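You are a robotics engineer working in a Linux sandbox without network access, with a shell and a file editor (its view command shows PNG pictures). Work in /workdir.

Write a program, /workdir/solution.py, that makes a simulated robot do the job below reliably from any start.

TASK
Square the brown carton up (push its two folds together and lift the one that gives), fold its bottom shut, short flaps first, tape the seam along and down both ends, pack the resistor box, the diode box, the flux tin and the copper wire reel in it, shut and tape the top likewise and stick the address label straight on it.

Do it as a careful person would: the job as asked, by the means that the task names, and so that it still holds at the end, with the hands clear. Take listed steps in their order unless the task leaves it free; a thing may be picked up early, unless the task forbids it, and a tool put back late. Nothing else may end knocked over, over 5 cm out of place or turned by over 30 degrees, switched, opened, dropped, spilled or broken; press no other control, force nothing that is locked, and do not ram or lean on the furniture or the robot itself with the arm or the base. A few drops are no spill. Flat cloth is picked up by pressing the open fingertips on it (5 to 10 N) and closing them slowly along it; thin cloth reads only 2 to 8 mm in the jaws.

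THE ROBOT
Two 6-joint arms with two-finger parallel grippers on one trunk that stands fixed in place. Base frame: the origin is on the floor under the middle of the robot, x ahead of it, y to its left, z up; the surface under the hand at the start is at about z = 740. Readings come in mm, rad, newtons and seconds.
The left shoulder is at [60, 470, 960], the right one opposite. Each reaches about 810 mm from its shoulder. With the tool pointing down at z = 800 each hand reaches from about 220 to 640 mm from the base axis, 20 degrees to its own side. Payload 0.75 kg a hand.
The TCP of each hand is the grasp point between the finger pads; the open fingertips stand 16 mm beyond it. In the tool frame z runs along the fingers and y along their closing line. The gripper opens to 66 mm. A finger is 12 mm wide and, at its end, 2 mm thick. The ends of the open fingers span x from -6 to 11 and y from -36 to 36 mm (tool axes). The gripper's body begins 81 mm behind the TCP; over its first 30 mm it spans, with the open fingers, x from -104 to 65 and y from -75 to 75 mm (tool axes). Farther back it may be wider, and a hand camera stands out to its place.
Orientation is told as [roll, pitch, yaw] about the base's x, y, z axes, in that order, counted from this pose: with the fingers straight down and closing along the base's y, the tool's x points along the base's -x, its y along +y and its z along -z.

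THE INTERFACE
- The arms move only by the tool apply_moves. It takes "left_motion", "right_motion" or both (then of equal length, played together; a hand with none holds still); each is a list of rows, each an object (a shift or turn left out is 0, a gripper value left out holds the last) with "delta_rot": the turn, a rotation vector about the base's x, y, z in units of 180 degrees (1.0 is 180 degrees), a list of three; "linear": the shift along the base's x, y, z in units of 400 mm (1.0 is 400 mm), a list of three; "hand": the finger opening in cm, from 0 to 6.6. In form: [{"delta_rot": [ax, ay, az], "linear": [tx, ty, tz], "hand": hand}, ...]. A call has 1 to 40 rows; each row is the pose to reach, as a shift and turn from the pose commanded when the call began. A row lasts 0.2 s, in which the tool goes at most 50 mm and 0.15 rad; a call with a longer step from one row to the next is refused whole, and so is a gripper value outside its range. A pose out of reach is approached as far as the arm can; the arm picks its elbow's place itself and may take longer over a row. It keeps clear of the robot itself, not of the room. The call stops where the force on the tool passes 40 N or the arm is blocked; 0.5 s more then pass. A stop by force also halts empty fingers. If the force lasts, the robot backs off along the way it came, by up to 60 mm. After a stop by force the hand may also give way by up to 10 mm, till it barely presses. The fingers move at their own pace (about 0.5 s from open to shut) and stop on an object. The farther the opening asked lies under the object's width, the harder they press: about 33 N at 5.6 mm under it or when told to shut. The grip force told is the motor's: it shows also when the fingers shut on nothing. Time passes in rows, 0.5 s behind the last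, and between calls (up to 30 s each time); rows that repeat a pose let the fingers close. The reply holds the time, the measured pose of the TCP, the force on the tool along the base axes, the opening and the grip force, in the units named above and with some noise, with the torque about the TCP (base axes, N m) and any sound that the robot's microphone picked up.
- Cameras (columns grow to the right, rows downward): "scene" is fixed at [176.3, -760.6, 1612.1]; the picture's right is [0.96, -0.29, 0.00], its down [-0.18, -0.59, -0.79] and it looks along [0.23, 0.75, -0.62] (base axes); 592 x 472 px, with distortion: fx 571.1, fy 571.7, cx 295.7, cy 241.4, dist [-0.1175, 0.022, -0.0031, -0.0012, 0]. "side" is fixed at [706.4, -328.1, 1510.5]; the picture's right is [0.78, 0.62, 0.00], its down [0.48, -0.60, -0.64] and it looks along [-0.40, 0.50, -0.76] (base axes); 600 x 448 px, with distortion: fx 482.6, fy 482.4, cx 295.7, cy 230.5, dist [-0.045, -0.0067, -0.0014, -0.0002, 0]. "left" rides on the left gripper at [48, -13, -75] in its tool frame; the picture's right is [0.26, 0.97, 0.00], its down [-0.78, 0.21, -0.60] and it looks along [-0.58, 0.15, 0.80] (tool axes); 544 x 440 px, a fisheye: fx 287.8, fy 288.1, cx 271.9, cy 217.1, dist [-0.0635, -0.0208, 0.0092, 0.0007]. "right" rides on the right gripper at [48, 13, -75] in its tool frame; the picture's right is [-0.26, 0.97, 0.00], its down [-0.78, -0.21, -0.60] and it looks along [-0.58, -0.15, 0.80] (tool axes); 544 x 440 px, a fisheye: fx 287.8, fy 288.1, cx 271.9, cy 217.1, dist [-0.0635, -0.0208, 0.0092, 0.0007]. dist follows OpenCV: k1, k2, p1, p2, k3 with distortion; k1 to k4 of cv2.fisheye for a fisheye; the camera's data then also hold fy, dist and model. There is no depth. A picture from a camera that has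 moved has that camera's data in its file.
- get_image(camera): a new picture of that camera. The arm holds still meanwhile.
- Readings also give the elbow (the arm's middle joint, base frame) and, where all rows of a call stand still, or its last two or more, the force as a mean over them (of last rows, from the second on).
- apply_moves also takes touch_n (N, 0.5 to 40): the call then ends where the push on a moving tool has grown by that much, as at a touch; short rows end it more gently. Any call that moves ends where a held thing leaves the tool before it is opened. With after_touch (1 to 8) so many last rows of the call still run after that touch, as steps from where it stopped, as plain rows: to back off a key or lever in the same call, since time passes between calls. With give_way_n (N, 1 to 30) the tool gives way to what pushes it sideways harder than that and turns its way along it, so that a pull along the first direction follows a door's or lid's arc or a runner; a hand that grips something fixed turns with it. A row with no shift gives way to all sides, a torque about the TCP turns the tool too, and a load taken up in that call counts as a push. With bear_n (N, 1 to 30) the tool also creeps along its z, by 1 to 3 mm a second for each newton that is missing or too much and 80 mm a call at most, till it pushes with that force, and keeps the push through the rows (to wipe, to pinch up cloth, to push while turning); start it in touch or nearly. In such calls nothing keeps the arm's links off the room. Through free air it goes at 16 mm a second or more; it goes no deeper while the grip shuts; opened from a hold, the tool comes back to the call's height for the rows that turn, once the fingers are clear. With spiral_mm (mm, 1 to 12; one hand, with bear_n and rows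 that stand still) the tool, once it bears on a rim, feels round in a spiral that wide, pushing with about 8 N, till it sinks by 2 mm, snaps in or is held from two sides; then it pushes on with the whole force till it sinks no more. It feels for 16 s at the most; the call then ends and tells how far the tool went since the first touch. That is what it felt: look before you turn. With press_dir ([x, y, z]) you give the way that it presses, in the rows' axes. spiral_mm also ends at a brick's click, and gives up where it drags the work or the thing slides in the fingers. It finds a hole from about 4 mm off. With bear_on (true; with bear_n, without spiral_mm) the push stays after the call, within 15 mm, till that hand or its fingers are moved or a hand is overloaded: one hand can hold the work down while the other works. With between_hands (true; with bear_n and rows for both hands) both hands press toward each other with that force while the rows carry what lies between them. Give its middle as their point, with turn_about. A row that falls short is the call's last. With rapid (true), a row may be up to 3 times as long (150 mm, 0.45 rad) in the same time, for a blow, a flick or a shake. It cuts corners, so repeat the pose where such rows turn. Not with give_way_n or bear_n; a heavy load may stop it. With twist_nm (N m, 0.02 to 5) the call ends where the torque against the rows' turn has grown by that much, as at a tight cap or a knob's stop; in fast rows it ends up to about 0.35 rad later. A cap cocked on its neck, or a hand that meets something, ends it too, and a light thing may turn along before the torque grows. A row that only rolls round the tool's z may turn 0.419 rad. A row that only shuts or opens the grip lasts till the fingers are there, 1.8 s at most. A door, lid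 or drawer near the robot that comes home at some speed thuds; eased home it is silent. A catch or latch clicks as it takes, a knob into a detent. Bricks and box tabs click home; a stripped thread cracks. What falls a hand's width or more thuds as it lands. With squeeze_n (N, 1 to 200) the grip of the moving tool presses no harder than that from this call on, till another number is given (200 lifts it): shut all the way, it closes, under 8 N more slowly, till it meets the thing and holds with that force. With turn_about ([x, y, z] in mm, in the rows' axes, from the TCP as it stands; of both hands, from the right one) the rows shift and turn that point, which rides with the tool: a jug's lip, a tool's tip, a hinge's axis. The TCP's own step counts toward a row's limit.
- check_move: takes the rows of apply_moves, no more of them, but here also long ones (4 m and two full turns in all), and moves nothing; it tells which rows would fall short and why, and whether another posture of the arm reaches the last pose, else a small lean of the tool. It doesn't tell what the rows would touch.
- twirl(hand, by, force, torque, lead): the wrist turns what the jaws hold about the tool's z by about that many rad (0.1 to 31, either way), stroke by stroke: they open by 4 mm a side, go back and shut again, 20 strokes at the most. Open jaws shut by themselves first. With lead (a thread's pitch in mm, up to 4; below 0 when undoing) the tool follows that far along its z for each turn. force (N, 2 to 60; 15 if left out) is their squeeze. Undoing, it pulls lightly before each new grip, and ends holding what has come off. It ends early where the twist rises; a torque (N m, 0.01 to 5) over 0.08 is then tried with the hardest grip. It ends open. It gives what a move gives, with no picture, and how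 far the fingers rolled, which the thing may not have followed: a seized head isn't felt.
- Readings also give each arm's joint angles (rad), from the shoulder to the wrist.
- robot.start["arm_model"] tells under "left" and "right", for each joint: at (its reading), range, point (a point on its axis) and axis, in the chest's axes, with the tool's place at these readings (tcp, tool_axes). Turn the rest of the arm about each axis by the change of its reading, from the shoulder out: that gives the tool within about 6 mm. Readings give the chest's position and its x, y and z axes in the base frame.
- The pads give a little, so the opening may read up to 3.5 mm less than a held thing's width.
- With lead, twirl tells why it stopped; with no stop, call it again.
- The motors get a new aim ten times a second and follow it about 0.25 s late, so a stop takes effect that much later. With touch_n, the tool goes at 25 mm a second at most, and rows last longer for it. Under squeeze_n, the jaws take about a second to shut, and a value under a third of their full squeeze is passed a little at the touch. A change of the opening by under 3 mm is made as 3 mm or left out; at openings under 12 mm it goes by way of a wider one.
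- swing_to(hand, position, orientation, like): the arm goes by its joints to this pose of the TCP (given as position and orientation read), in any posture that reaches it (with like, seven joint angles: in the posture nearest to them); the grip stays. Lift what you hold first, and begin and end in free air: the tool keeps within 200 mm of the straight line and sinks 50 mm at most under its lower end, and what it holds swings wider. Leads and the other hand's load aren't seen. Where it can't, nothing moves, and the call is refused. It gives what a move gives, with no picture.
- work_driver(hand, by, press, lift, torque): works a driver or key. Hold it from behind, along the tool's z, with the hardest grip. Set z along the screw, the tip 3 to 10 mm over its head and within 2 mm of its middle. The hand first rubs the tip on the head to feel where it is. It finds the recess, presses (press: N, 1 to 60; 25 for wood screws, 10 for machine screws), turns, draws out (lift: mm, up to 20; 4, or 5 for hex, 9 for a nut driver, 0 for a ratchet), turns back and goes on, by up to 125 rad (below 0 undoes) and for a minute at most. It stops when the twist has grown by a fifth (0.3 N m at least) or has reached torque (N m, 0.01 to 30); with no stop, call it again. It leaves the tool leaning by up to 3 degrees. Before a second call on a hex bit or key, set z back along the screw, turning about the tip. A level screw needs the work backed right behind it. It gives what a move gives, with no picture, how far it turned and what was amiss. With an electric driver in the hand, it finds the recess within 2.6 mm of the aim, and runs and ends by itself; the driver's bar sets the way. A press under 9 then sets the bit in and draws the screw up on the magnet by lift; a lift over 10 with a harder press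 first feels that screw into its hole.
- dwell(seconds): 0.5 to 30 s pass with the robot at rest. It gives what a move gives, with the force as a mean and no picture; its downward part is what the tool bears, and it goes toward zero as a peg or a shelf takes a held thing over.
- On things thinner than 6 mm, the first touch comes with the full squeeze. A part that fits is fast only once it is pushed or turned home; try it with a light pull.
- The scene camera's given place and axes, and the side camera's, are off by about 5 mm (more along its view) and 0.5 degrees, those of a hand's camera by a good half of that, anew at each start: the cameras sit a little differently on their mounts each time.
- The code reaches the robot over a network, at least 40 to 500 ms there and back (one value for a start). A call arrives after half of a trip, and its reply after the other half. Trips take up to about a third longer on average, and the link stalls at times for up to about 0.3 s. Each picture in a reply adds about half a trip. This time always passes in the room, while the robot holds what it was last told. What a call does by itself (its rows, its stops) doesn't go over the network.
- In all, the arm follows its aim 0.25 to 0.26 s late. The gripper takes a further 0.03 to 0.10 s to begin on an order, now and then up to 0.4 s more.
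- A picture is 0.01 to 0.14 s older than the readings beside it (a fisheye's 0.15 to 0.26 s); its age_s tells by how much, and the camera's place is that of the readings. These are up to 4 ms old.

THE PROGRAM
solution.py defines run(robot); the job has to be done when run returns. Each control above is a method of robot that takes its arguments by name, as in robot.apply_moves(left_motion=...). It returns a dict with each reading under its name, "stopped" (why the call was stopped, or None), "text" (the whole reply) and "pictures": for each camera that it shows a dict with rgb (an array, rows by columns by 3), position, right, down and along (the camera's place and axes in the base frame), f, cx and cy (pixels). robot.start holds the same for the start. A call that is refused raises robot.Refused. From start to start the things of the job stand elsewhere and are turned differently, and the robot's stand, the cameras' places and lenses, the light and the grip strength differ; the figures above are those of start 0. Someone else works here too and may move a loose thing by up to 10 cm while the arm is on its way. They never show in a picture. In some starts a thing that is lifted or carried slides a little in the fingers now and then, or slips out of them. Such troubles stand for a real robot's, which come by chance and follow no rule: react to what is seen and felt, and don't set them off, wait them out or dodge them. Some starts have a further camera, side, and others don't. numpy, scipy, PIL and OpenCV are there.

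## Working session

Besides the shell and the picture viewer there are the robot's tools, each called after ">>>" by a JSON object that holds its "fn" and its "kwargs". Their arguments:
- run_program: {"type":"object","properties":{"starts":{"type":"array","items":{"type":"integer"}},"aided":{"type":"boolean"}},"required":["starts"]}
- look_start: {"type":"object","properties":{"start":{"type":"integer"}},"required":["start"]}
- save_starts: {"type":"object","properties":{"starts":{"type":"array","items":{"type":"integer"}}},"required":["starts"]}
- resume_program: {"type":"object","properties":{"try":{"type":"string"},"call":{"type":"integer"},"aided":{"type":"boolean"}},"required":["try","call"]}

Start 0 reads:
t: 0.0
left_position: [310.9, 396.6, 1028.7]
left_orientation: [0.004, 0.007, -0.002]
left_ft_force: [0.3, 0.5, -0.2]
left_wrist_torque: [-0.02, 0.0, -0.01]
left_gripper_width: 65.9
left_finger_force: 0.0
left_joint angles: [0.286, -0.311, 0.0, 2.0, -0.002, 1.461, 0.283]
left_elbow: [25.9, 479.9, 1264.1]
right_position: [288.8, -26.1, 1052.2]
right_orientation: [-0.012, 0.007, 0.004]
right_ft_force: [0.2, 0.2, 0.1]
right_wrist_torque: [0.03, -0.03, 0.01]
right_gripper_width: 65.9
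right_finger_force: 0.1
right_joint angles: [1.094, 0.564, 0.0, 0.773, 0.002, 1.82, 1.091]
right_elbow: [157.0, -283.1, 1182.0]
chest position: [0.1, -0.1, 960.0]
chest axes: [[1.0, 0.0, 0.0], [0.0, 1.0, 0.0], [0.0, 0.0, 1.0]]
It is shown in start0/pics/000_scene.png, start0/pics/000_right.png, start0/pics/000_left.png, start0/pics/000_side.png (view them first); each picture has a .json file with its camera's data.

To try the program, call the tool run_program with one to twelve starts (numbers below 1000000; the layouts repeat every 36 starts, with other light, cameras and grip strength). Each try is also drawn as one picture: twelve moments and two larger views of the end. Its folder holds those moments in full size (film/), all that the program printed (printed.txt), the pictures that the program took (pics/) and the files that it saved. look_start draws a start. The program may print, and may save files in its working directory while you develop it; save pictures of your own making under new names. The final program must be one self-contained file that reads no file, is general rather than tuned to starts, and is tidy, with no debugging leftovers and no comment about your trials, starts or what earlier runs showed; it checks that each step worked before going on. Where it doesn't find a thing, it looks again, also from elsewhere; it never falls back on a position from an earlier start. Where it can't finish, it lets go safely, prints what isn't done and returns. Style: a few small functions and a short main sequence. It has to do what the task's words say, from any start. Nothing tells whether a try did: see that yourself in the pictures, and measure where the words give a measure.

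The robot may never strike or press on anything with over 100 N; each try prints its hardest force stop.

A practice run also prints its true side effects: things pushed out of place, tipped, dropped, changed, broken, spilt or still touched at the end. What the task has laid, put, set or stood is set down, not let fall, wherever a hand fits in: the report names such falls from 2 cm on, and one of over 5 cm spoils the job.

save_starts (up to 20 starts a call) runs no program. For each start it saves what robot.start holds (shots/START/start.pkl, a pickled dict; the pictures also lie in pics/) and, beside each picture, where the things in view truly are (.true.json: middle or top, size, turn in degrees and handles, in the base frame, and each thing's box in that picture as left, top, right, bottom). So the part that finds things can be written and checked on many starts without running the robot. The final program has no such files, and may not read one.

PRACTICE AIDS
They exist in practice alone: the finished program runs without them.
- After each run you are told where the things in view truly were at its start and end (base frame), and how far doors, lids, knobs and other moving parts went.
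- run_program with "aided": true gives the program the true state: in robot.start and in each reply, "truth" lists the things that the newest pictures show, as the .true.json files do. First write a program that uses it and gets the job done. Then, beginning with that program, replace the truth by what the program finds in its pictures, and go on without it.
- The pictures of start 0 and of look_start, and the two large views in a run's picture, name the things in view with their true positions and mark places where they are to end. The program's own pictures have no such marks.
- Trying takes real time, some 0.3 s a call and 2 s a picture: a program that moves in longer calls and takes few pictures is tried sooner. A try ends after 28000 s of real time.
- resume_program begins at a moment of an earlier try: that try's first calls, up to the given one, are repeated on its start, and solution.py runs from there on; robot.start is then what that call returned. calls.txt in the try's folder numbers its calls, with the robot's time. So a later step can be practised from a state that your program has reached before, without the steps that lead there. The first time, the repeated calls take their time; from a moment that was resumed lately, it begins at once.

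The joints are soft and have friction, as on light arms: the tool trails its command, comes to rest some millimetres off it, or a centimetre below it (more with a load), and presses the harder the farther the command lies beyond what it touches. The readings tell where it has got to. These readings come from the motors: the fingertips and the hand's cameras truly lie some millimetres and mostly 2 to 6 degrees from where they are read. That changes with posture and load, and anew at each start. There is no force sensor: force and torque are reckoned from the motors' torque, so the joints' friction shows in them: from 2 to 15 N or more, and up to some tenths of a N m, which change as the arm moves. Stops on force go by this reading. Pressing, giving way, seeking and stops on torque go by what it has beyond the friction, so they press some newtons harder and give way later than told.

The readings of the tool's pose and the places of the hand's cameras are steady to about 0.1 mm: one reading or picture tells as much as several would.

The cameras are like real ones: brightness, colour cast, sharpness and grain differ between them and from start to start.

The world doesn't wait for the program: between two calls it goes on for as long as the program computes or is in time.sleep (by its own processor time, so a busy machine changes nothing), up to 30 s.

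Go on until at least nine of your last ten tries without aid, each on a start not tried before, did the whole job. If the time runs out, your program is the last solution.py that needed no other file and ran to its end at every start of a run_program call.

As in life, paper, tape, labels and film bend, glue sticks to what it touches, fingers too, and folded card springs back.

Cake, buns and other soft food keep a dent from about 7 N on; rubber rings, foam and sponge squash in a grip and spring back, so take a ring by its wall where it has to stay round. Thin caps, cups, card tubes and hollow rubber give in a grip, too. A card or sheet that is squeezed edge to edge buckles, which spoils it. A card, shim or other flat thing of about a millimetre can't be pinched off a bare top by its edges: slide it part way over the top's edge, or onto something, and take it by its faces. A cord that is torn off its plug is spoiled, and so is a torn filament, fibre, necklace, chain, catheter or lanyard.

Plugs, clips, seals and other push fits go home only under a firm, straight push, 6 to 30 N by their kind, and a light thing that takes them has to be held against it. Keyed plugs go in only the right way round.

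```bash
cd /workdir; ls -laR . | head -50; nproc; free -g; python3 -V; python3 -c "import cv2, scipy, numpy; print(cv2.__version__, scipy.__version__, numpy.__version__)"
```

```text
.:
total 16
drwxr-xr-x  4 agent agent 4096 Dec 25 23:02 .
drwxr-xr-x 22 root  root  4096 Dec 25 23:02 ..
drwxr-xr-x  2 agent agent 4096 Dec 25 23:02 pics
drwxr-xr-x  3 agent agent 4096 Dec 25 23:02 start0

./pics:
total 8
drwxr-xr-x 2 agent agent 4096 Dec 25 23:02 .
drwxr-xr-x 4 agent agent 4096 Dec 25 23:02 ..

./start0:
total 12
drwxr-xr-x 3 agent agent 4096 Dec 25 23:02 .
drwxr-xr-x 4 agent agent 4096 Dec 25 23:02 ..
drwxr-xr-x 2 agent agent 4096 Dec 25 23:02 pics

./start0/pics:
total 1560
drwxr-xr-x 2 agent agent   4096 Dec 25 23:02 .
drwxr-xr-x 3 agent agent   4096 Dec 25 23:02 ..
-rw-r--r-- 1 agent agent    272 Jan  1  1970 000_left.json
-rw-r--r-- 1 agent agent 325521 Jan  1  1970 000_left.png
-rw-r--r-- 1 agent agent    273 Jan  1  1970 000_right.json
-rw-r--r-- 1 agent agent 364180 Jan  1  1970 000_right.png
-rw-r--r-- 1 agent agent    276 Jan  1  1970 000_scene.json
-rw-r--r-- 1 agent agent 429733 Jan  1  1970 000_scene.png
-rw-r--r-- 1 agent agent    275 Jan  1  1970 000_side.json
-rw-r--r-- 1 agent agent 449487 Jan  1  1970 000_side.png
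2
               total        used        free      shared  buff/cache   available
Mem:               3           0           3           0           0           3
Swap:              0           0           0
Python 3.13.15
4.12.0 1.16.1 2.3.5
```

View /workdir/start0/pics/000_scene.png

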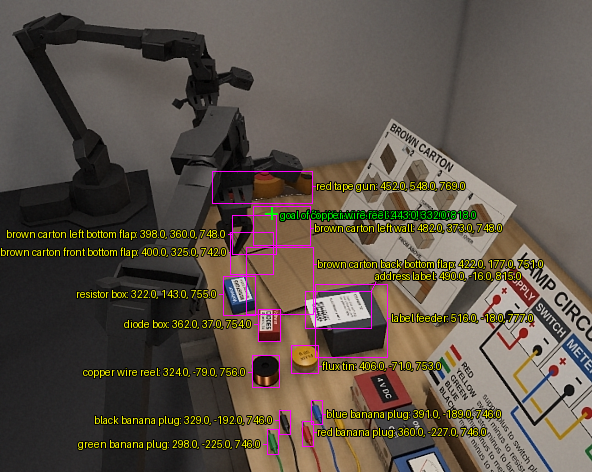

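View /workdir/start0/pics/000_side.png

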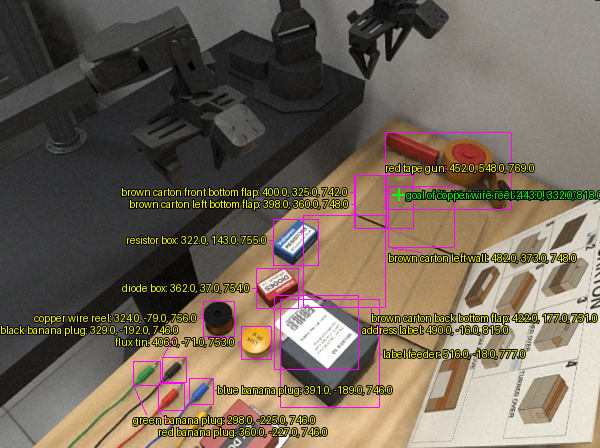

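View /workdir/start0/pics/000_left.png

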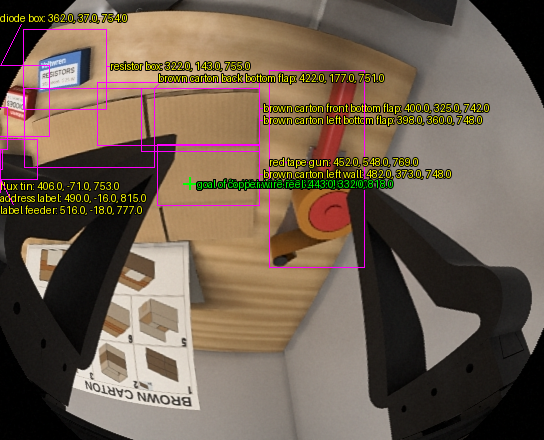

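View /workdir/start0/pics/000_right.png

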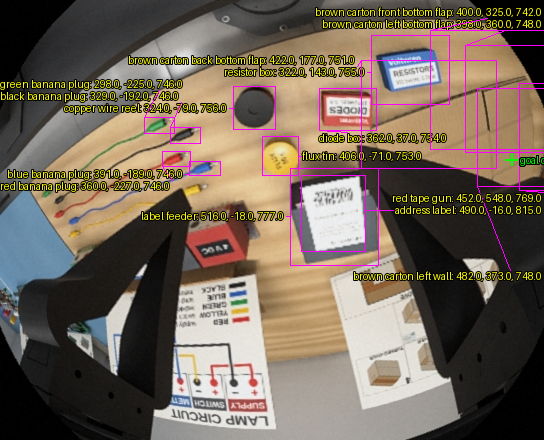

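>>> {"fn": "save_starts", "kwargs": {"starts": [0,1,2,3,4,5,6,7,8,9,10,11,12,13,14,15,16,17,18,19]}}

```text
shots/0: start.pkl, pics/000_scene.true.json, pics/000_right.true.json, pics/000_left.true.json, pics/000_side.true.json
shots/1: start.pkl, pics/000_scene.true.json, pics/000_right.true.json, pics/000_left.true.json, pics/000_side.true.json
shots/2: start.pkl, pics/000_scene.true.json, pics/000_right.true.json, pics/000_left.true.json, pics/000_side.true.json
shots/3: start.pkl, pics/000_scene.true.json, pics/000_right.true.json, pics/000_left.true.json, pics/000_side.true.json
shots/4: start.pkl, pics/000_scene.true.json, pics/000_right.true.json, pics/000_left.true.json, pics/000_side.true.json
shots/5: start.pkl, pics/000_scene.true.json, pics/000_right.true.json, pics/000_left.true.json, pics/000_side.true.json
shots/6: start.pkl, pics/000_scene.true.json, pics/000_right.true.json, pics/000_left.true.json, pics/000_side.true.json
shots/7: start.pkl, pics/000_scene.true.json, pics/000_right.true.json, pics/000_left.true.json, pics/000_side.true.json
shots/8: start.pkl, pics/000_scene.true.json, pics/000_right.true.json, pics/000_left.true.json, pics/000_side.true.json
shots/9: start.pkl, pics/000_scene.true.json, pics/000_right.true.json, pics/000_left.true.json, pics/000_side.true.json
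shots/10: start.pkl, pics/000_scene.true.json, pics/000_right.true.json, pics/000_left.true.json, pics/000_side.true.json
shots/11: start.pkl, pics/000_scene.true.json, pics/000_right.true.json, pics/000_left.true.json, pics/000_side.true.json
shots/12: start.pkl, pics/000_scene.true.json, pics/000_right.true.json, pics/000_left.true.json, pics/000_side.true.json
shots/13: start.pkl, pics/000_scene.true.json, pics/000_right.true.json, pics/000_left.true.json, pics/000_side.true.json
shots/14: start.pkl, pics/000_scene.true.json, pics/000_right.true.json, pics/000_left.true.json, pics/000_side.true.json
shots/15: start.pkl, pics/000_scene.true.json, pics/000_right.true.json, pics/000_left.true.json, pics/000_side.true.json
shots/16: start.pkl, pics/000_scene.true.json, pics/000_right.true.json, pics/000_left.true.json, pics/000_side.true.json
shots/17: start.pkl, pics/000_scene.true.json, pics/000_right.true.json, pics/000_left.true.json, pics/000_side.true.json
shots/18: start.pkl, pics/000_scene.true.json, pics/000_right.true.json, pics/000_left.true.json, pics/000_side.true.json
shots/19: start.pkl, pics/000_scene.true.json, pics/000_right.true.json, pics/000_left.true.json, pics/000_side.true.json
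```

>>> {"fn": "save_starts", "kwargs": {"starts": [20,21,22,23,24,25,26,27,28,29,30,31,32,33,34,35]}}

```text
shots/20: start.pkl, pics/000_scene.true.json, pics/000_right.true.json, pics/000_left.true.json, pics/000_side.true.json
shots/21: start.pkl, pics/000_scene.true.json, pics/000_right.true.json, pics/000_left.true.json, pics/000_side.true.json
shots/22: start.pkl, pics/000_scene.true.json, pics/000_right.true.json, pics/000_left.true.json, pics/000_side.true.json
shots/23: start.pkl, pics/000_scene.true.json, pics/000_right.true.json, pics/000_left.true.json, pics/000_side.true.json
shots/24: start.pkl, pics/000_scene.true.json, pics/000_right.true.json, pics/000_left.true.json, pics/000_side.true.json
shots/25: start.pkl, pics/000_scene.true.json, pics/000_right.true.json, pics/000_left.true.json, pics/000_side.true.json
shots/26: start.pkl, pics/000_scene.true.json, pics/000_right.true.json, pics/000_left.true.json, pics/000_side.true.json
shots/27: start.pkl, pics/000_scene.true.json, pics/000_right.true.json, pics/000_left.true.json, pics/000_side.true.json
shots/28: start.pkl, pics/000_scene.true.json, pics/000_right.true.json, pics/000_left.true.json, pics/000_side.true.json
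shots/29: start.pkl, pics/000_scene.true.json, pics/000_right.true.json, pics/000_left.true.json, pics/000_side.true.json
shots/30: start.pkl, pics/000_scene.true.json, pics/000_right.true.json, pics/000_left.true.json, pics/000_side.true.json
shots/31: start.pkl, pics/000_scene.true.json, pics/000_right.true.json, pics/000_left.true.json, pics/000_side.true.json
shots/32: start.pkl, pics/000_scene.true.json, pics/000_right.true.json, pics/000_left.true.json, pics/000_side.true.json
shots/33: start.pkl, pics/000_scene.true.json, pics/000_right.true.json, pics/000_left.true.json, pics/000_side.true.json
shots/34: start.pkl, pics/000_scene.true.json, pics/000_right.true.json, pics/000_left.true.json, pics/000_side.true.json
shots/35: start.pkl, pics/000_scene.true.json, pics/000_right.true.json, pics/000_left.true.json, pics/000_side.true.json
```

```bash
cd /workdir; cat start0/pics/*.json; ls shots | head -50; ls -R shots/0
```

```text
{"position": [263.8, 384.0, 1105.1], "right": [-0.254, 0.9672, 0.0025], "down": [0.7795, 0.2032, 0.5926], "along": [0.5727, 0.1524, -0.8055], "f": 287.8, "cx": 271.9, "cy": 217.1, "fy": 288.1, "dist": [-0.0635, -0.0208, 0.0092, 0.0007], "model": "fisheye", "age_s": 0.218}{"position": [241.4, -13.7, 1126.1], "right": [0.2537, 0.9671, -0.015], "down": [0.7796, -0.1952, 0.595], "along": [0.5725, -0.1627, -0.8036], "f": 287.8, "cx": 271.9, "cy": 217.1, "fy": 288.1, "dist": [-0.0635, -0.0208, 0.0092, 0.0007], "model": "fisheye", "age_s": 0.182}{"position": [176.3, -760.6, 1612.1], "right": [0.9576, -0.2881, 0.0], "down": [-0.1776, -0.5904, -0.7873], "along": [0.2268, 0.7539, -0.6166], "f": 571.1, "cx": 295.7, "cy": 241.4, "fy": 571.7, "dist": [-0.1175, 0.022, -0.0031, -0.0012, 0], "model": "radial", "age_s": 0.051}{"position": [706.4, -328.1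, 1510.5], "right": [0.7827, 0.6223, 0.0], "down": [0.476, -0.5987, -0.6442], "along": [-0.4009, 0.5042, -0.7649], "f": 482.6, "cx": 295.7, "cy": 230.5, "fy": 482.4, "dist": [-0.045, -0.0067, -0.0014, -0.0002, 0], "model": "radial", "age_s": 0.037}0
1
10
11
12
13
14
15
16
17
18
19
2
20
21
22
23
24
25
26
27
28
29
3
30
31
32
33
34
35
4
5
6
7
8
9
shots/0:
pics
start.pkl

shots/0/pics:
000_left.json
000_left.png
000_left.true.json
000_right.json
000_right.png
000_right.true.json
000_scene.json
000_scene.png
000_scene.true.json
000_side.json
000_side.png
000_side.true.json
```

```bash
cd /workdir; cat shots/0/pics/000_scene.true.json; echo; python3 -c "
import pickle,pprint
d=pickle.load(open('shots/0/start.pkl','rb'))
for k,v in d.items():
    if k=='pictures':
        for c,p in v.items(): print(c,{a:(b if a!='rgb' else b.shape) for a,b in p.items()})
    else: print(k, v)
"
```

```text
{"time_s": 0.0, "things": [{"name": "resistor box", "centre": [322.0, 143.0, 755.0], "size": [84.0, 50.0, 30.0], "yaw": 92.0, "tilt": 0, "foot_top_z": [740.0, 770.0], "box": [223, 276, 255, 315]}, {"name": "brown carton inside", "top": [443.0, 332.0, 818.0], "size": [208.0, 138.0], "yaw": -81.0}, {"name": "diode box", "centre": [362.0, 37.0, 754.0], "size": [66.0, 44.0, 28.0], "yaw": -105.0, "tilt": 0, "foot_top_z": [740.0, 768.0], "box": [258, 309, 280, 341]}, {"name": "flux tin", "centre": [406.0, -71.0, 753.0], "size": [51.0, 51.0, 26.0], "yaw": -173.0, "tilt": 0, "foot_top_z": [740.0, 766.0], "box": [291, 345, 318, 373]}, {"name": "copper wire reel", "centre": [324.0, -79.0, 756.0], "size": [52.0, 52.0, 32.0], "yaw": 95.0, "tilt": 0, "foot_top_z": [740.0, 772.0], "box": [252, 355, 279, 387]}, {"name": "address label", "centre": [490.0, -16.0, 815.0], "size": [76.0, 114.0, 0.0], "yaw":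 -94.0, "tilt": 0, "foot_top_z": [814.0, 816.0], "box": [305, 291, 371, 328]}, {"name": "brown carton left bottom flap", "centre": [398.0, 360.0, 748.0], "handles": [[372.0, 332.0, 749.0]], "moves": "turns", "axis": [0.15, -0.99, 0.03], "pivot": [436.0, 366.0, 748.0], "now": 0.0, "shut_open": [90.0, 0.0], "box": [232, 215, 276, 254]}, {"name": "brown carton front bottom flap", "centre": [400.0, 325.0, 742.0], "handles": [[365.0, 356.0, 742.0]], "moves": "turns", "axis": [-0.15, 0.99, 0.0], "pivot": [437.0, 331.0, 742.0], "now": 0.0, "shut_open": [90.0, 0.0], "box": [230, 232, 273, 274]}, {"name": "brown carton left wall", "centre": [482.0, 373.0, 748.0], "moves": "turns", "axis": [-0.99, -0.15, 0.0], "pivot": [494.0, 299.0, 749.0], "now": 2.0, "shut_open": [90.0, 0.0], "box": [253, 206, 310, 245]}, {"name": "red tape gun", "centre": [452.0, 548.0, 769.0], "size": [307.0, 125.0, 58.0], "yaw": 3.0, "tilt": 0, "foot_top_z": [740.0, 798.0], "handles": [[360.0, 525.0, 769.0]], "box": [212, 171, 312, 203]}, {"name": "black banana plug", "centre": [329.0, -192.0, 746.0], "size": [13.0, 13.0, 51.0], "yaw": 90.0, "tilt": 90, "foot_top_z": [740.0, 753.0], "box": [279, 410, 290, 434]}, {"name": "label feeder", "centre": [516.0, -18.0, 777.0], "size": [120.0, 118.0, 75.0], "yaw": -94.0, "tilt": 0, "foot_top_z": [740.0, 815.0], "box": [315, 284, 387, 357]}, {"name": "blue banana plug", "centre": [391.0, -189.0, 746.0], "size": [13.0, 13.0, 51.0], "yaw": 90.0, "tilt": 90, "foot_top_z": [740.0, 753.0], "box": [311, 400, 322, 424]}, {"name": "green banana plug", "centre": [298.0, -225.0, 746.0], "size": [13.0, 13.0, 51.0], "yaw": 90.0, "tilt": 90, "foot_top_z": [740.0, 753.0], "box": [267, 429, 278, 454]}, {"name": "red banana plug", "centre": [360.0, -227.0, 746.0], "size": [13.0, 13.0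, 51.0], "yaw": 90.0, "tilt": 90, "foot_top_z": [740.0, 753.0], "box": [302, 421, 313, 446]}, {"name": "brown carton back bottom flap", "centre": [422.0, 177.0, 751.0], "handles": [[398.0, 137.0, 751.0]], "moves": "turns", "axis": [0.15, -0.99, 0.0], "pivot": [460.0, 182.0, 751.0], "now": 0.0, "shut_open": [90.0, 0.0], "box": [246, 247, 313, 314]}]}
stopped None
text t: 0.0
left_position: [310.9, 396.6, 1028.7]
left_orientation: [0.004, 0.007, -0.002]
left_ft_force: [0.3, 0.5, -0.2]
left_wrist_torque: [-0.02, 0.0, -0.01]
left_gripper_width: 65.9
left_finger_force: 0.0
left_joint angles: [0.286, -0.311, 0.0, 2.0, -0.002, 1.461, 0.283]
left_elbow: [25.9, 479.9, 1264.1]
right_position: [288.8, -26.1, 1052.2]
right_orientation: [-0.012, 0.007, 0.004]
right_ft_force: [0.2, 0.2, 0.1]
right_wrist_torque: [0.03, -0.03, 0.01]
right_gripper_width: 65.9
right_finger_force: 0.1
right_joint angles: [1.094, 0.564, 0.0, 0.773, 0.002, 1.82, 1.091]
right_elbow: [157.0, -283.1, 1182.0]
chest position: [0.1, -0.1, 960.0]
chest axes: [[1.0, 0.0, 0.0], [0.0, 1.0, 0.0], [0.0, 0.0, 1.0]]
t 0.0
left_position [310.9, 396.6, 1028.7]
left_orientation [0.004, 0.007, -0.002]
left_ft_force [0.3, 0.5, -0.2]
left_wrist_torque [-0.02, 0.0, -0.01]
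left_gripper_width 65.9
left_finger_force 0.0
left_joint angles [0.286, -0.311, 0.0, 2.0, -0.002, 1.461, 0.283]
left_elbow [25.9, 479.9, 1264.1]
right_position [288.8, -26.1, 1052.2]
right_orientation [-0.012, 0.007, 0.004]
right_ft_force [0.2, 0.2, 0.1]
right_wrist_torque [0.03, -0.03, 0.01]
right_gripper_width 65.9
right_finger_force 0.1
right_joint angles [1.094, 0.564, 0.0, 0.773, 0.002, 1.82, 1.091]
right_elbow [157.0, -283.1, 1182.0]
chest position [0.1, -0.1, 960.0]
chest axes [[1.0, 0.0, 0.0], [0.0, 1.0, 0.0], [0.0, 0.0, 1.0]]
scene {'position': array([ 176.3, -760.6, 1612.1]), 'right': array([ 0.9576, -0.2881,  0.    ]), 'down': array([-0.1776, -0.5904, -0.7873]), 'along': array([ 0.2268,  0.7539, -0.6166]), 'f': 571.1, 'cx': 295.7, 'cy': 241.4, 'fy': 571.7, 'dist': array([-0.1175,  0.022 , -0.0031, -0.0012,  0.    ]), 'model': 'radial', 'age_s': 0.051, 'rgb': (472, 592, 3)}
right {'position': array([ 241.4,  -13.7, 1126.1]), 'right': array([ 0.2537,  0.9671, -0.015 ]), 'down': array([ 0.7796, -0.1952,  0.595 ]), 'along': array([ 0.5725, -0.1627, -0.8036]), 'f': 287.8, 'cx': 271.9, 'cy': 217.1, 'fy': 288.1, 'dist': array([-0.0635, -0.0208,  0.0092,  0.0007]), 'model': 'fisheye', 'age_s': 0.182, 'rgb': (440, 544, 3)}
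left {'position': array([ 263.8,  384. , 1105.1]), 'right': array([-0.254 ,  0.9672,  0.0025]), 'down': array([0.7795, 0.2032, 0.5926]), 'along': array([ 0.5727,  0.1524, -0.8055]), 'f': 287.8, 'cx': 271.9, 'cy': 217.1, 'fy': 288.1, 'dist': array([-0.0635, -0.0208,  0.0092,  0.0007]), 'model': 'fisheye', 'age_s': 0.218, 'rgb': (440, 544, 3)}
side {'position': array([ 706.4, -328.1, 1510.5]), 'right': array([0.7827, 0.6223, 0.    ]), 'down': array([ 0.476 , -0.5987, -0.6442]), 'along': array([-0.4009,  0.5042, -0.7649]), 'f': 482.6, 'cx': 295.7, 'cy': 230.5, 'fy': 482.4, 'dist': array([-0.045 , -0.0067, -0.0014, -0.0002,  0.    ]), 'model': 'radial', 'age_s': 0.037, 'rgb': (448, 600, 3)}
arm_model {'left': {'at': [0.28536, -0.31067, 0.0, 1.9998, -0.00087, 1.46014, 0.28309], 'range': [[-3.05433, 3.05433], [-1.81514, 1.22173], [0.0, 0.0], [0.03491, 3.10669], [-3.05433, 3.05433], [-1.8326, 2.19911], [-3.05433, 3.05433]], 'point': [[60.0, 470.0, -48.0], [60.0, 470.0, 0.0], [60.0, 470.0, 0.0], [26.4, 479.9, 303.8], [217.0, 423.9, 280.2], [312.3, 396.0, 268.4], [311.5, 396.3, 163.7]], 'axis': [[0.0, 0.0, -1.0], [0.2815, 0.9595, 0.0], [0.0, 0.0, 0.0], [0.2815, 0.9595, 0.0], [-0.9528, 0.2796, 0.118], [0.2817, 0.9595, 0.001], [0.007, -0.0031, 1.0]], 'slides': [False, False, False, False, False, False, False], 'tcp': [310.9, 396.6, 68.7], 'tool_axes': [[-1.0, 0.0017, 0.0062], [0.0017, 1.0, 0.003], [-0.0062, 0.0031, -1.0]]}, 'right': {'at': [1.0945, 0.56304, 0.0, 0.77283, 0.00087, 1.8202, 1.09101], 'range': [[-3.05433, 3.05433], [-1.81514, 1.22173], [0.0, 0.0], [0.03491, 3.10669], [-3.05433, 3.05433], [-1.8326, 2.19911], [-3.05433, 3.05433]], 'point': [[60.0, -470.0, -48.1], [60.0, -470.0, 0.0], [60.0, -470.0, 0.0], [156.5, -283.0, 221.9], [245.7, -110.1, 268.5], [290.3, -23.7, 291.8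], [289.5, -25.0, 187.1]], 'axis': [[0.0, 0.0, 1.0], [-0.8887, 0.4586, 0.0], [0.0, 0.0, 0.0], [-0.8887, 0.4586, 0.0], [0.4459, 0.8642, 0.2329], [-0.8888, 0.4584, 0.0009], [-0.0073, -0.0123, -0.9999]], 'slides': [False, False, False, False, False, False, False], 'tcp': [288.9, -26.2, 92.1], 'tool_axes': [[-1.0, -0.0028, 0.0066], [-0.0029, 0.9999, -0.0123], [-0.0065, -0.0123, -0.9999]]}}
```

```bash
cd /workdir; mkdir -p v; cat > up.py <<'E'
import sys,cv2
# up.py in out scale [x0 y0 x1 y1]
im=cv2.imread(sys.argv[1]); s=float(sys.argv[3])
if len(sys.argv)>4:
    x0,y0,x1,y1=map(int,sys.argv[4:8]); im=im[y0:y1,x0:x1]
cv2.imwrite(sys.argv[2],cv2.resize(im,None,fx=s,fy=s,interpolation=cv2.INTER_CUBIC))
E
python3 up.py shots/0/pics/000_scene.png v/a.png 2; python3 up.py shots/0/pics/000_side.png v/b.png 2; python3 up.py shots/0/pics/000_left.png v/c.png 2
```

```text
(no output)
```

View /workdir/v/a.png

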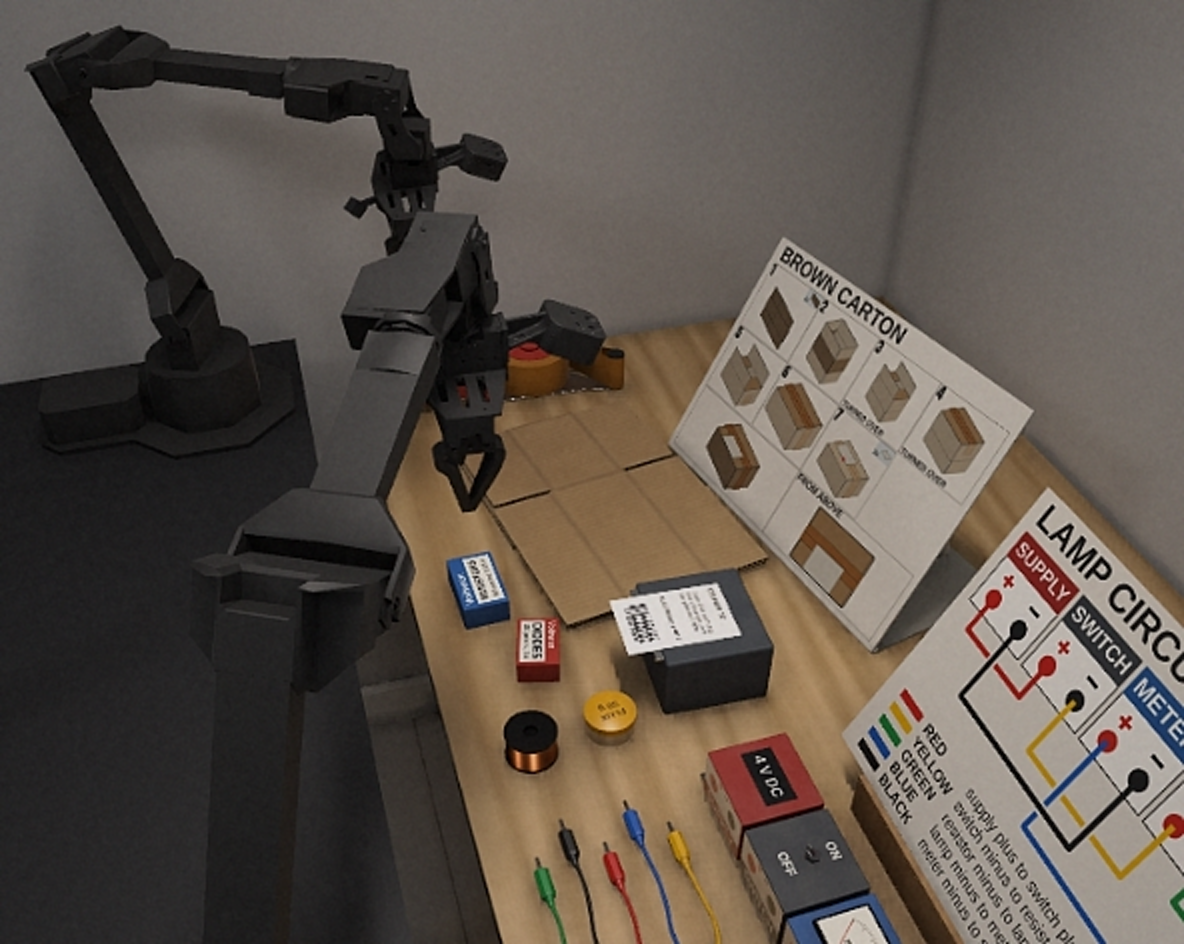

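View /workdir/v/b.png

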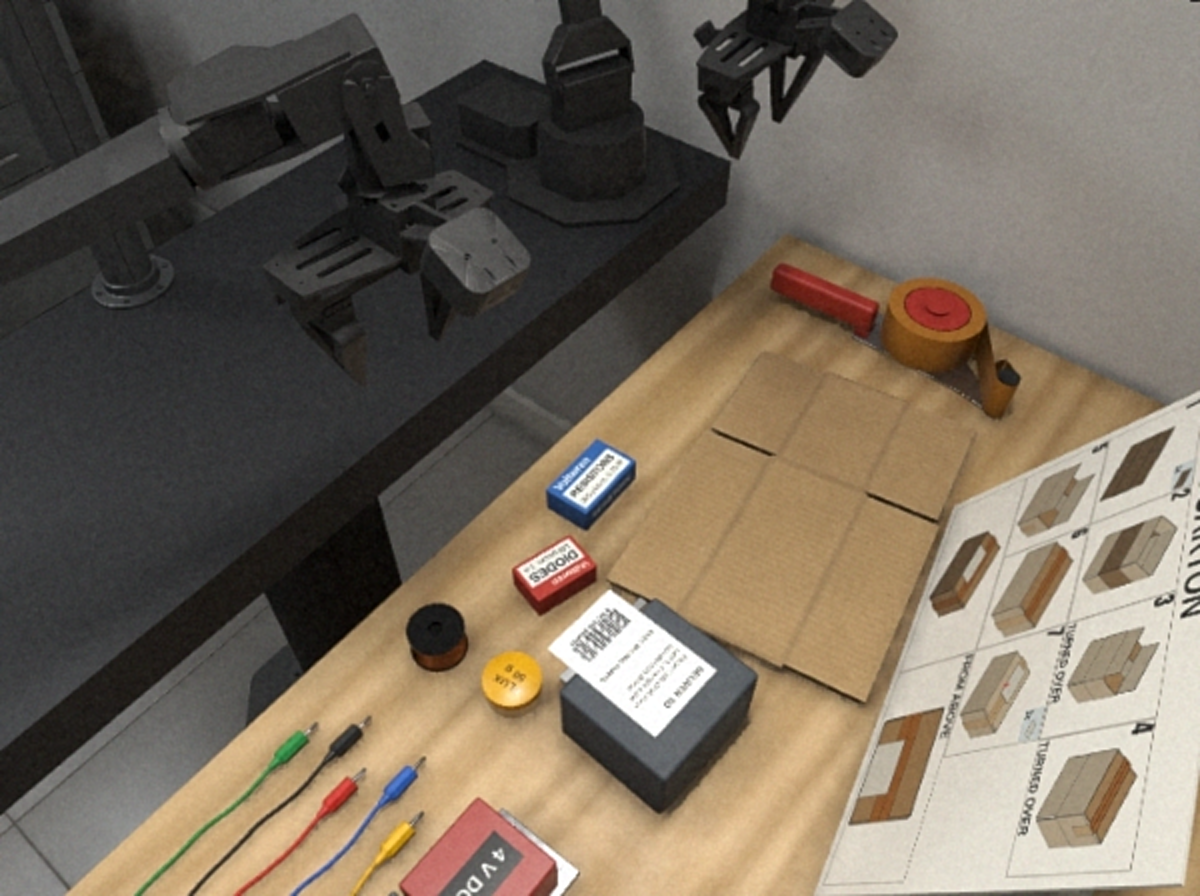

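View /workdir/v/c.png

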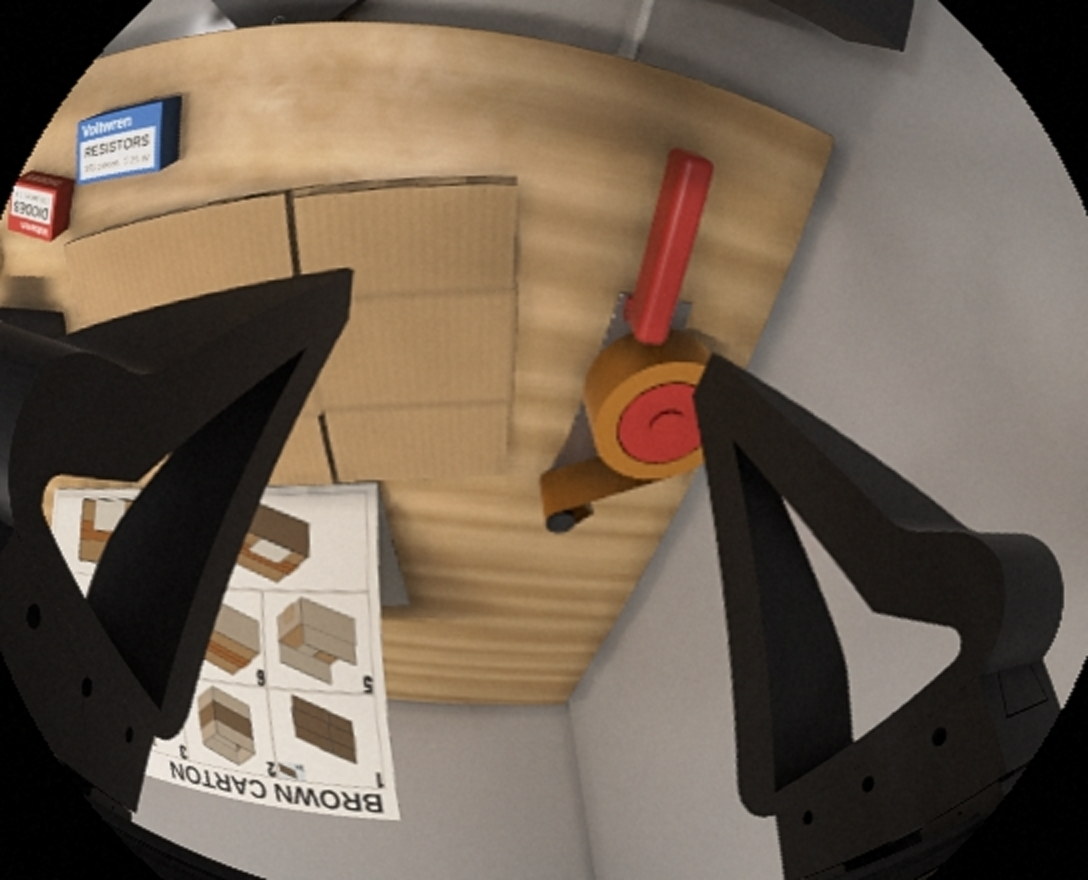

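```bash
cd /workdir; cat > tr.py <<'E'
import json,glob,pickle,numpy as np
def truth(s):
    d={}
    for f in glob.glob(f'/workdir/shots/{s}/pics/*.true.json'):
        for t in json.load(open(f))['things']:
            d[t['name']]=t
    return d
def start(s): return pickle.load(open(f'/workdir/shots/{s}/start.pkl','rb'))
E
python3 -c "
from tr import *
d=truth(0)
for k,v in d.items(): print({a:b for a,b in v.items() if a!='box'})
print()
for s in range(36):
    d=truth(s); st=start(s)
    def f(n):
        t=d.get(n)
        if not t: return '-'
        c=t.get('centre',t.get('top'))
        return '%d,%d/%d'%(c[0],c[1],t['yaw'])
    print(s,len(st['pictures']),'C',f('brown carton inside'),d['brown carton inside']['size'],d['brown carton inside']['top'][2],'G',f('red tape gun'),'L',f('address label'),'R',f('resistor box'),'D',f('diode box'),'F',f('flux tin'),'W',f('copper wire reel'))
"
```

```text
{'name': 'resistor box', 'centre': [322.0, 143.0, 755.0], 'size': [84.0, 50.0, 30.0], 'yaw': 92.0, 'tilt': 0, 'foot_top_z': [740.0, 770.0]}
{'name': 'brown carton inside', 'top': [443.0, 332.0, 818.0], 'size': [208.0, 138.0], 'yaw': -81.0}
{'name': 'diode box', 'centre': [362.0, 37.0, 754.0], 'size': [66.0, 44.0, 28.0], 'yaw': -105.0, 'tilt': 0, 'foot_top_z': [740.0, 768.0]}
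{'name': 'flux tin', 'centre': [406.0, -71.0, 753.0], 'size': [51.0, 51.0, 26.0], 'yaw': -173.0, 'tilt': 0, 'foot_top_z': [740.0, 766.0]}
{'name': 'copper wire reel', 'centre': [324.0, -79.0, 756.0], 'size': [52.0, 52.0, 32.0], 'yaw': 95.0, 'tilt': 0, 'foot_top_z': [740.0, 772.0]}
{'name': 'address label', 'centre': [490.0, -16.0, 815.0], 'size': [76.0, 114.0, 0.0], 'yaw': -94.0, 'tilt': 0, 'foot_top_z': [814.0, 816.0]}
{'name': 'brown carton left bottom flap', 'centre': [398.0, 360.0, 748.0], 'handles': [[372.0, 332.0, 749.0]], 'moves': 'turns', 'axis': [0.15, -0.99, 0.03], 'pivot': [436.0, 366.0, 748.0], 'now': 0.0, 'shut_open': [90.0, 0.0]}
{'name': 'brown carton front bottom flap', 'centre': [400.0, 325.0, 742.0], 'handles': [[365.0, 356.0, 742.0]], 'moves': 'turns', 'axis': [-0.15, 0.99, 0.0], 'pivot': [437.0, 331.0, 742.0], 'now': 0.0, 'shut_open': [90.0, 0.0]}
{'name': 'brown carton left wall', 'centre': [482.0, 373.0, 748.0], 'moves': 'turns', 'axis': [-0.99, -0.15, 0.0], 'pivot': [494.0, 299.0, 749.0], 'now': 2.0, 'shut_open': [90.0, 0.0]}
{'name': 'red tape gun', 'centre': [452.0, 548.0, 769.0], 'size': [307.0, 125.0, 58.0], 'yaw': 3.0, 'tilt': 0, 'foot_top_z': [740.0, 798.0], 'handles': [[360.0, 525.0, 769.0]]}
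{'name': 'black banana plug', 'centre': [329.0, -192.0, 746.0], 'size': [13.0, 13.0, 51.0], 'yaw': 90.0, 'tilt': 90, 'foot_top_z': [740.0, 753.0]}
{'name': 'label feeder', 'centre': [516.0, -18.0, 777.0], 'size': [120.0, 118.0, 75.0], 'yaw': -94.0, 'tilt': 0, 'foot_top_z': [740.0, 815.0]}
{'name': 'blue banana plug', 'centre': [391.0, -189.0, 746.0], 'size': [13.0, 13.0, 51.0], 'yaw': 90.0, 'tilt': 90, 'foot_top_z': [740.0, 753.0]}
{'name': 'green banana plug', 'centre': [298.0, -225.0, 746.0], 'size': [13.0, 13.0, 51.0], 'yaw': 90.0, 'tilt': 90, 'foot_top_z': [740.0, 753.0]}
{'name': 'red banana plug', 'centre': [360.0, -227.0, 746.0], 'size': [13.0, 13.0, 51.0], 'yaw': 90.0, 'tilt': 90, 'foot_top_z': [740.0, 753.0]}
{'name': 'brown carton back bottom flap', 'centre': [422.0, 177.0, 751.0], 'handles': [[398.0, 137.0, 751.0]], 'moves': 'turns', 'axis': [0.15, -0.99, 0.0], 'pivot': [460.0, 182.0, 751.0], 'now': 0.0, 'shut_open': [90.0, 0.0]}

0 4 C 443,332/-81 [208.0, 138.0] 818.0 G 452,548/3 L 490,-16/-94 R 322,143/92 D 362,37/-105 F 406,-71/-173 W 324,-79/95
1 4 C 376,333/-88 [208.0, 138.0] 818.0 G 498,543/-2 L 575,-29/-92 R 595,183/-86 D 393,-93/-174 F 307,23/-7 W 471,22/-63
2 4 C 405,357/-88 [208.0, 138.0] 818.0 G 456,549/-1 L 545,-37/-79 R 321,31/27 D 442,46/-68 F 444,-86/-33 W 354,-105/40
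3 4 C 414,334/-96 [208.0, 138.0] 818.0 G - L 584,-27/-84 R 330,1/-151 D 479,17/-110 F 473,-76/138 W 341,-102/139
4 4 C 478,351/-113 [208.0, 138.0] 818.0 G - L 579,-29/-86 R 323,25/44 D 432,20/-8 F 405,-77/132 W 312,-112/-17
5 4 C 440,340/-86 [208.0, 138.0] 818.0 G 439,554/1 L 551,-7/-94 R 307,37/-112 D 459,19/-171 F 458,-86/157 W 367,-68/-128
6 4 C 477,347/-119 [208.0, 138.0] 818.0 G 429,548/4 L 556,4/-93 R 318,26/92 D 444,30/-112 F 475,-75/89 W 330,-96/-98
7 4 C 374,343/-98 [208.0, 138.0] 818.0 G 430,539/-1 L 585,-26/-112 R 333,11/-110 D 483,-2/-117 F 413,-103/-171 W 315,-110/60
8 4 C 385,353/-95 [208.0, 138.0] 818.0 G - L 565,-47/-84 R 318,65/-17 D 423,25/-166 F 453,-61/81 W 332,-50/75
9 4 C 381,337/-78 [208.0, 138.0] 818.0 G 421,552/-1 L 573,-23/-108 R 339,12/-132 D 473,32/82 F 453,-99/80 W 326,-87/-91
10 4 C 353,342/-92 [208.0, 138.0] 818.0 G 429,537/0 L 556,-50/-118 R 327,11/-165 D 430,-3/-24 F 439,-119/-100 W 298,-91/58
11 4 C 471,393/-90 [208.0, 138.0] 818.0 G - L 550,47/-80 R 330,131/-6 D 440,62/129 F 408,-56/-114 W 310,-6/-13
12 4 C 395,395/-90 [208.0, 138.0] 818.0 G 444,600/0 L 545,25/-90 R 322,54/-87 D 410,62/-94 F 455,-38/-156 W 320,-46/-90
13 4 C 395,345/-90 [208.0, 138.0] 818.0 G 443,550/0 L 545,-25/-90 R 296,14/74 D 450,29/63 F 406,-80/-90 W 320,-96/-90
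14 4 C 334,362/-82 [208.0, 138.0] 818.0 G - L 555,65/-79 R 314,34/-155 D 443,73/-96 F 428,-26/62 W 306,-54/167
15 4 C 414,323/-98 [208.0, 138.0] 818.0 G - L 504,-41/-86 R 300,-3/63 D 398,-7/-88 F 393,-95/74 W 286,-109/-88
16 4 C 427,410/-100 [208.0, 138.0] 818.0 G - L 561,-16/-116 R 337,94/-112 D 450,80/122 F 446,-62/159 W 327,-61/-68
17 4 C 458,343/-87 [208.0, 138.0] 818.0 G 485,555/0 L 610,-43/-72 R 407,38/-97 D 493,31/30 F 467,-61/-115 W 352,-98/-175
18 4 C 364,343/-98 [208.0, 138.0] 818.0 G - L 542,-64/-73 R 325,7/-105 D 444,5/0 F 417,-90/-132 W 336,-118/-172
19 4 C 393,340/-87 [208.0, 138.0] 818.0 G - L 589,-52/-71 R 322,28/-10 D 447,18/-138 F 478,-73/-55 W 348,-57/129
20 4 C 357,352/-91 [208.0, 138.0] 818.0 G 439,549/-1 L 549,13/-102 R 341,6/-85 D 430,-1/12 F 426,-81/2 W 338,-101/170
21 4 C 455,350/-116 [208.0, 138.0] 818.0 G 459,541/0 L 560,-25/-110 R 304,41/-77 D 466,-55/100 F 580,101/154 W 313,-118/109
22 4 C 395,345/-90 [208.0, 138.0] 818.0 G - L 545,-25/-90 R 287,18/-78 D 409,29/-115 F 416,-98/-76 W 320,-96/-90
23 4 C 478,312/-79 [208.0, 138.0] 818.0 G 466,557/-1 L 538,-31/-120 R 306,105/-119 D 409,62/116 F 431,-81/-70 W 317,-64/-94
24 4 C 445,395/-90 [208.0, 138.0] 818.0 G 491,591/1 L 558,74/-93 R 359,74/-103 D 467,33/-85 F 447,-55/159 W 333,-67/-12
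25 4 C 373,317/-59 [208.0, 138.0] 818.0 G 462,549/-3 L 561,2/-98 R 315,19/-76 D 421,21/30 F 412,-70/-144 W 297,-85/110
26 4 C 386,372/-86 [208.0, 138.0] 818.0 G - L 530,-24/-89 R 296,47/-65 D 401,43/1 F 446,-40/83 W 353,-50/106
27 4 C 495,320/-85 [208.0, 138.0] 818.0 G 436,543/-3 L 555,-63/-88 R 334,86/-73 D 425,27/-120 F 442,-86/62 W 322,-113/-93
28 4 C 458,327/-114 [208.0, 138.0] 818.0 G - L 549,-23/-100 R 319,-6/-98 D 448,5/-107 F 433,-108/84 W 314,-115/-93
29 4 C 401,371/-95 [208.0, 138.0] 818.0 G 494,603/-1 L 586,70/-88 R 361,56/-94 D 473,37/172 F 427,-40/-179 W 340,-59/142
30 4 C 404,347/-80 [208.0, 138.0] 818.0 G 431,553/-2 L 569,-45/-95 R 329,52/-59 D 458,30/-137 F 467,-88/-10 W 306,-117/-105
31 4 C 340,382/-100 [208.0, 138.0] 818.0 G - L 521,40/-92 R 322,62/128 D 412,45/-89 F 540,206/-61 W 398,-35/98
32 4 C 375,388/-84 [208.0, 138.0] 818.0 G 470,600/-3 L 575,7/-104 R 368,70/3 D 467,77/-118 F 430,-46/23 W 313,-57/-19
33 4 C 310,333/-83 [208.0, 138.0] 818.0 G 452,548/4 L 565,20/-91 R 318,-4/-29 D 455,51/-118 F 536,-93/-12 W 317,-107/-8
34 4 C 372,366/-93 [208.0, 138.0] 818.0 G - L 565,-12/-90 R 321,0/-60 D 425,29/-118 F 459,-107/176 W 382,-101/167
35 4 C 382,325/-84 [208.0, 138.0] 818.0 G - L 550,10/-85 R 300,16/-114 D 432,-15/-75 F 415,-111/-58 W 317,-85/-82
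```

```bash
cd /workdir; python3 -c "
import cv2,numpy as np
ims=[cv2.resize(cv2.imread(f'shots/{s}/pics/000_scene.png'),(444,354),interpolation=cv2.INTER_AREA) for s in range(1,13)]
cv2.imwrite('v/a.png',np.vstack([np.hstack(ims[i*4:i*4+4]) for i in range(3)]))
"
```

```text
(no output)
```

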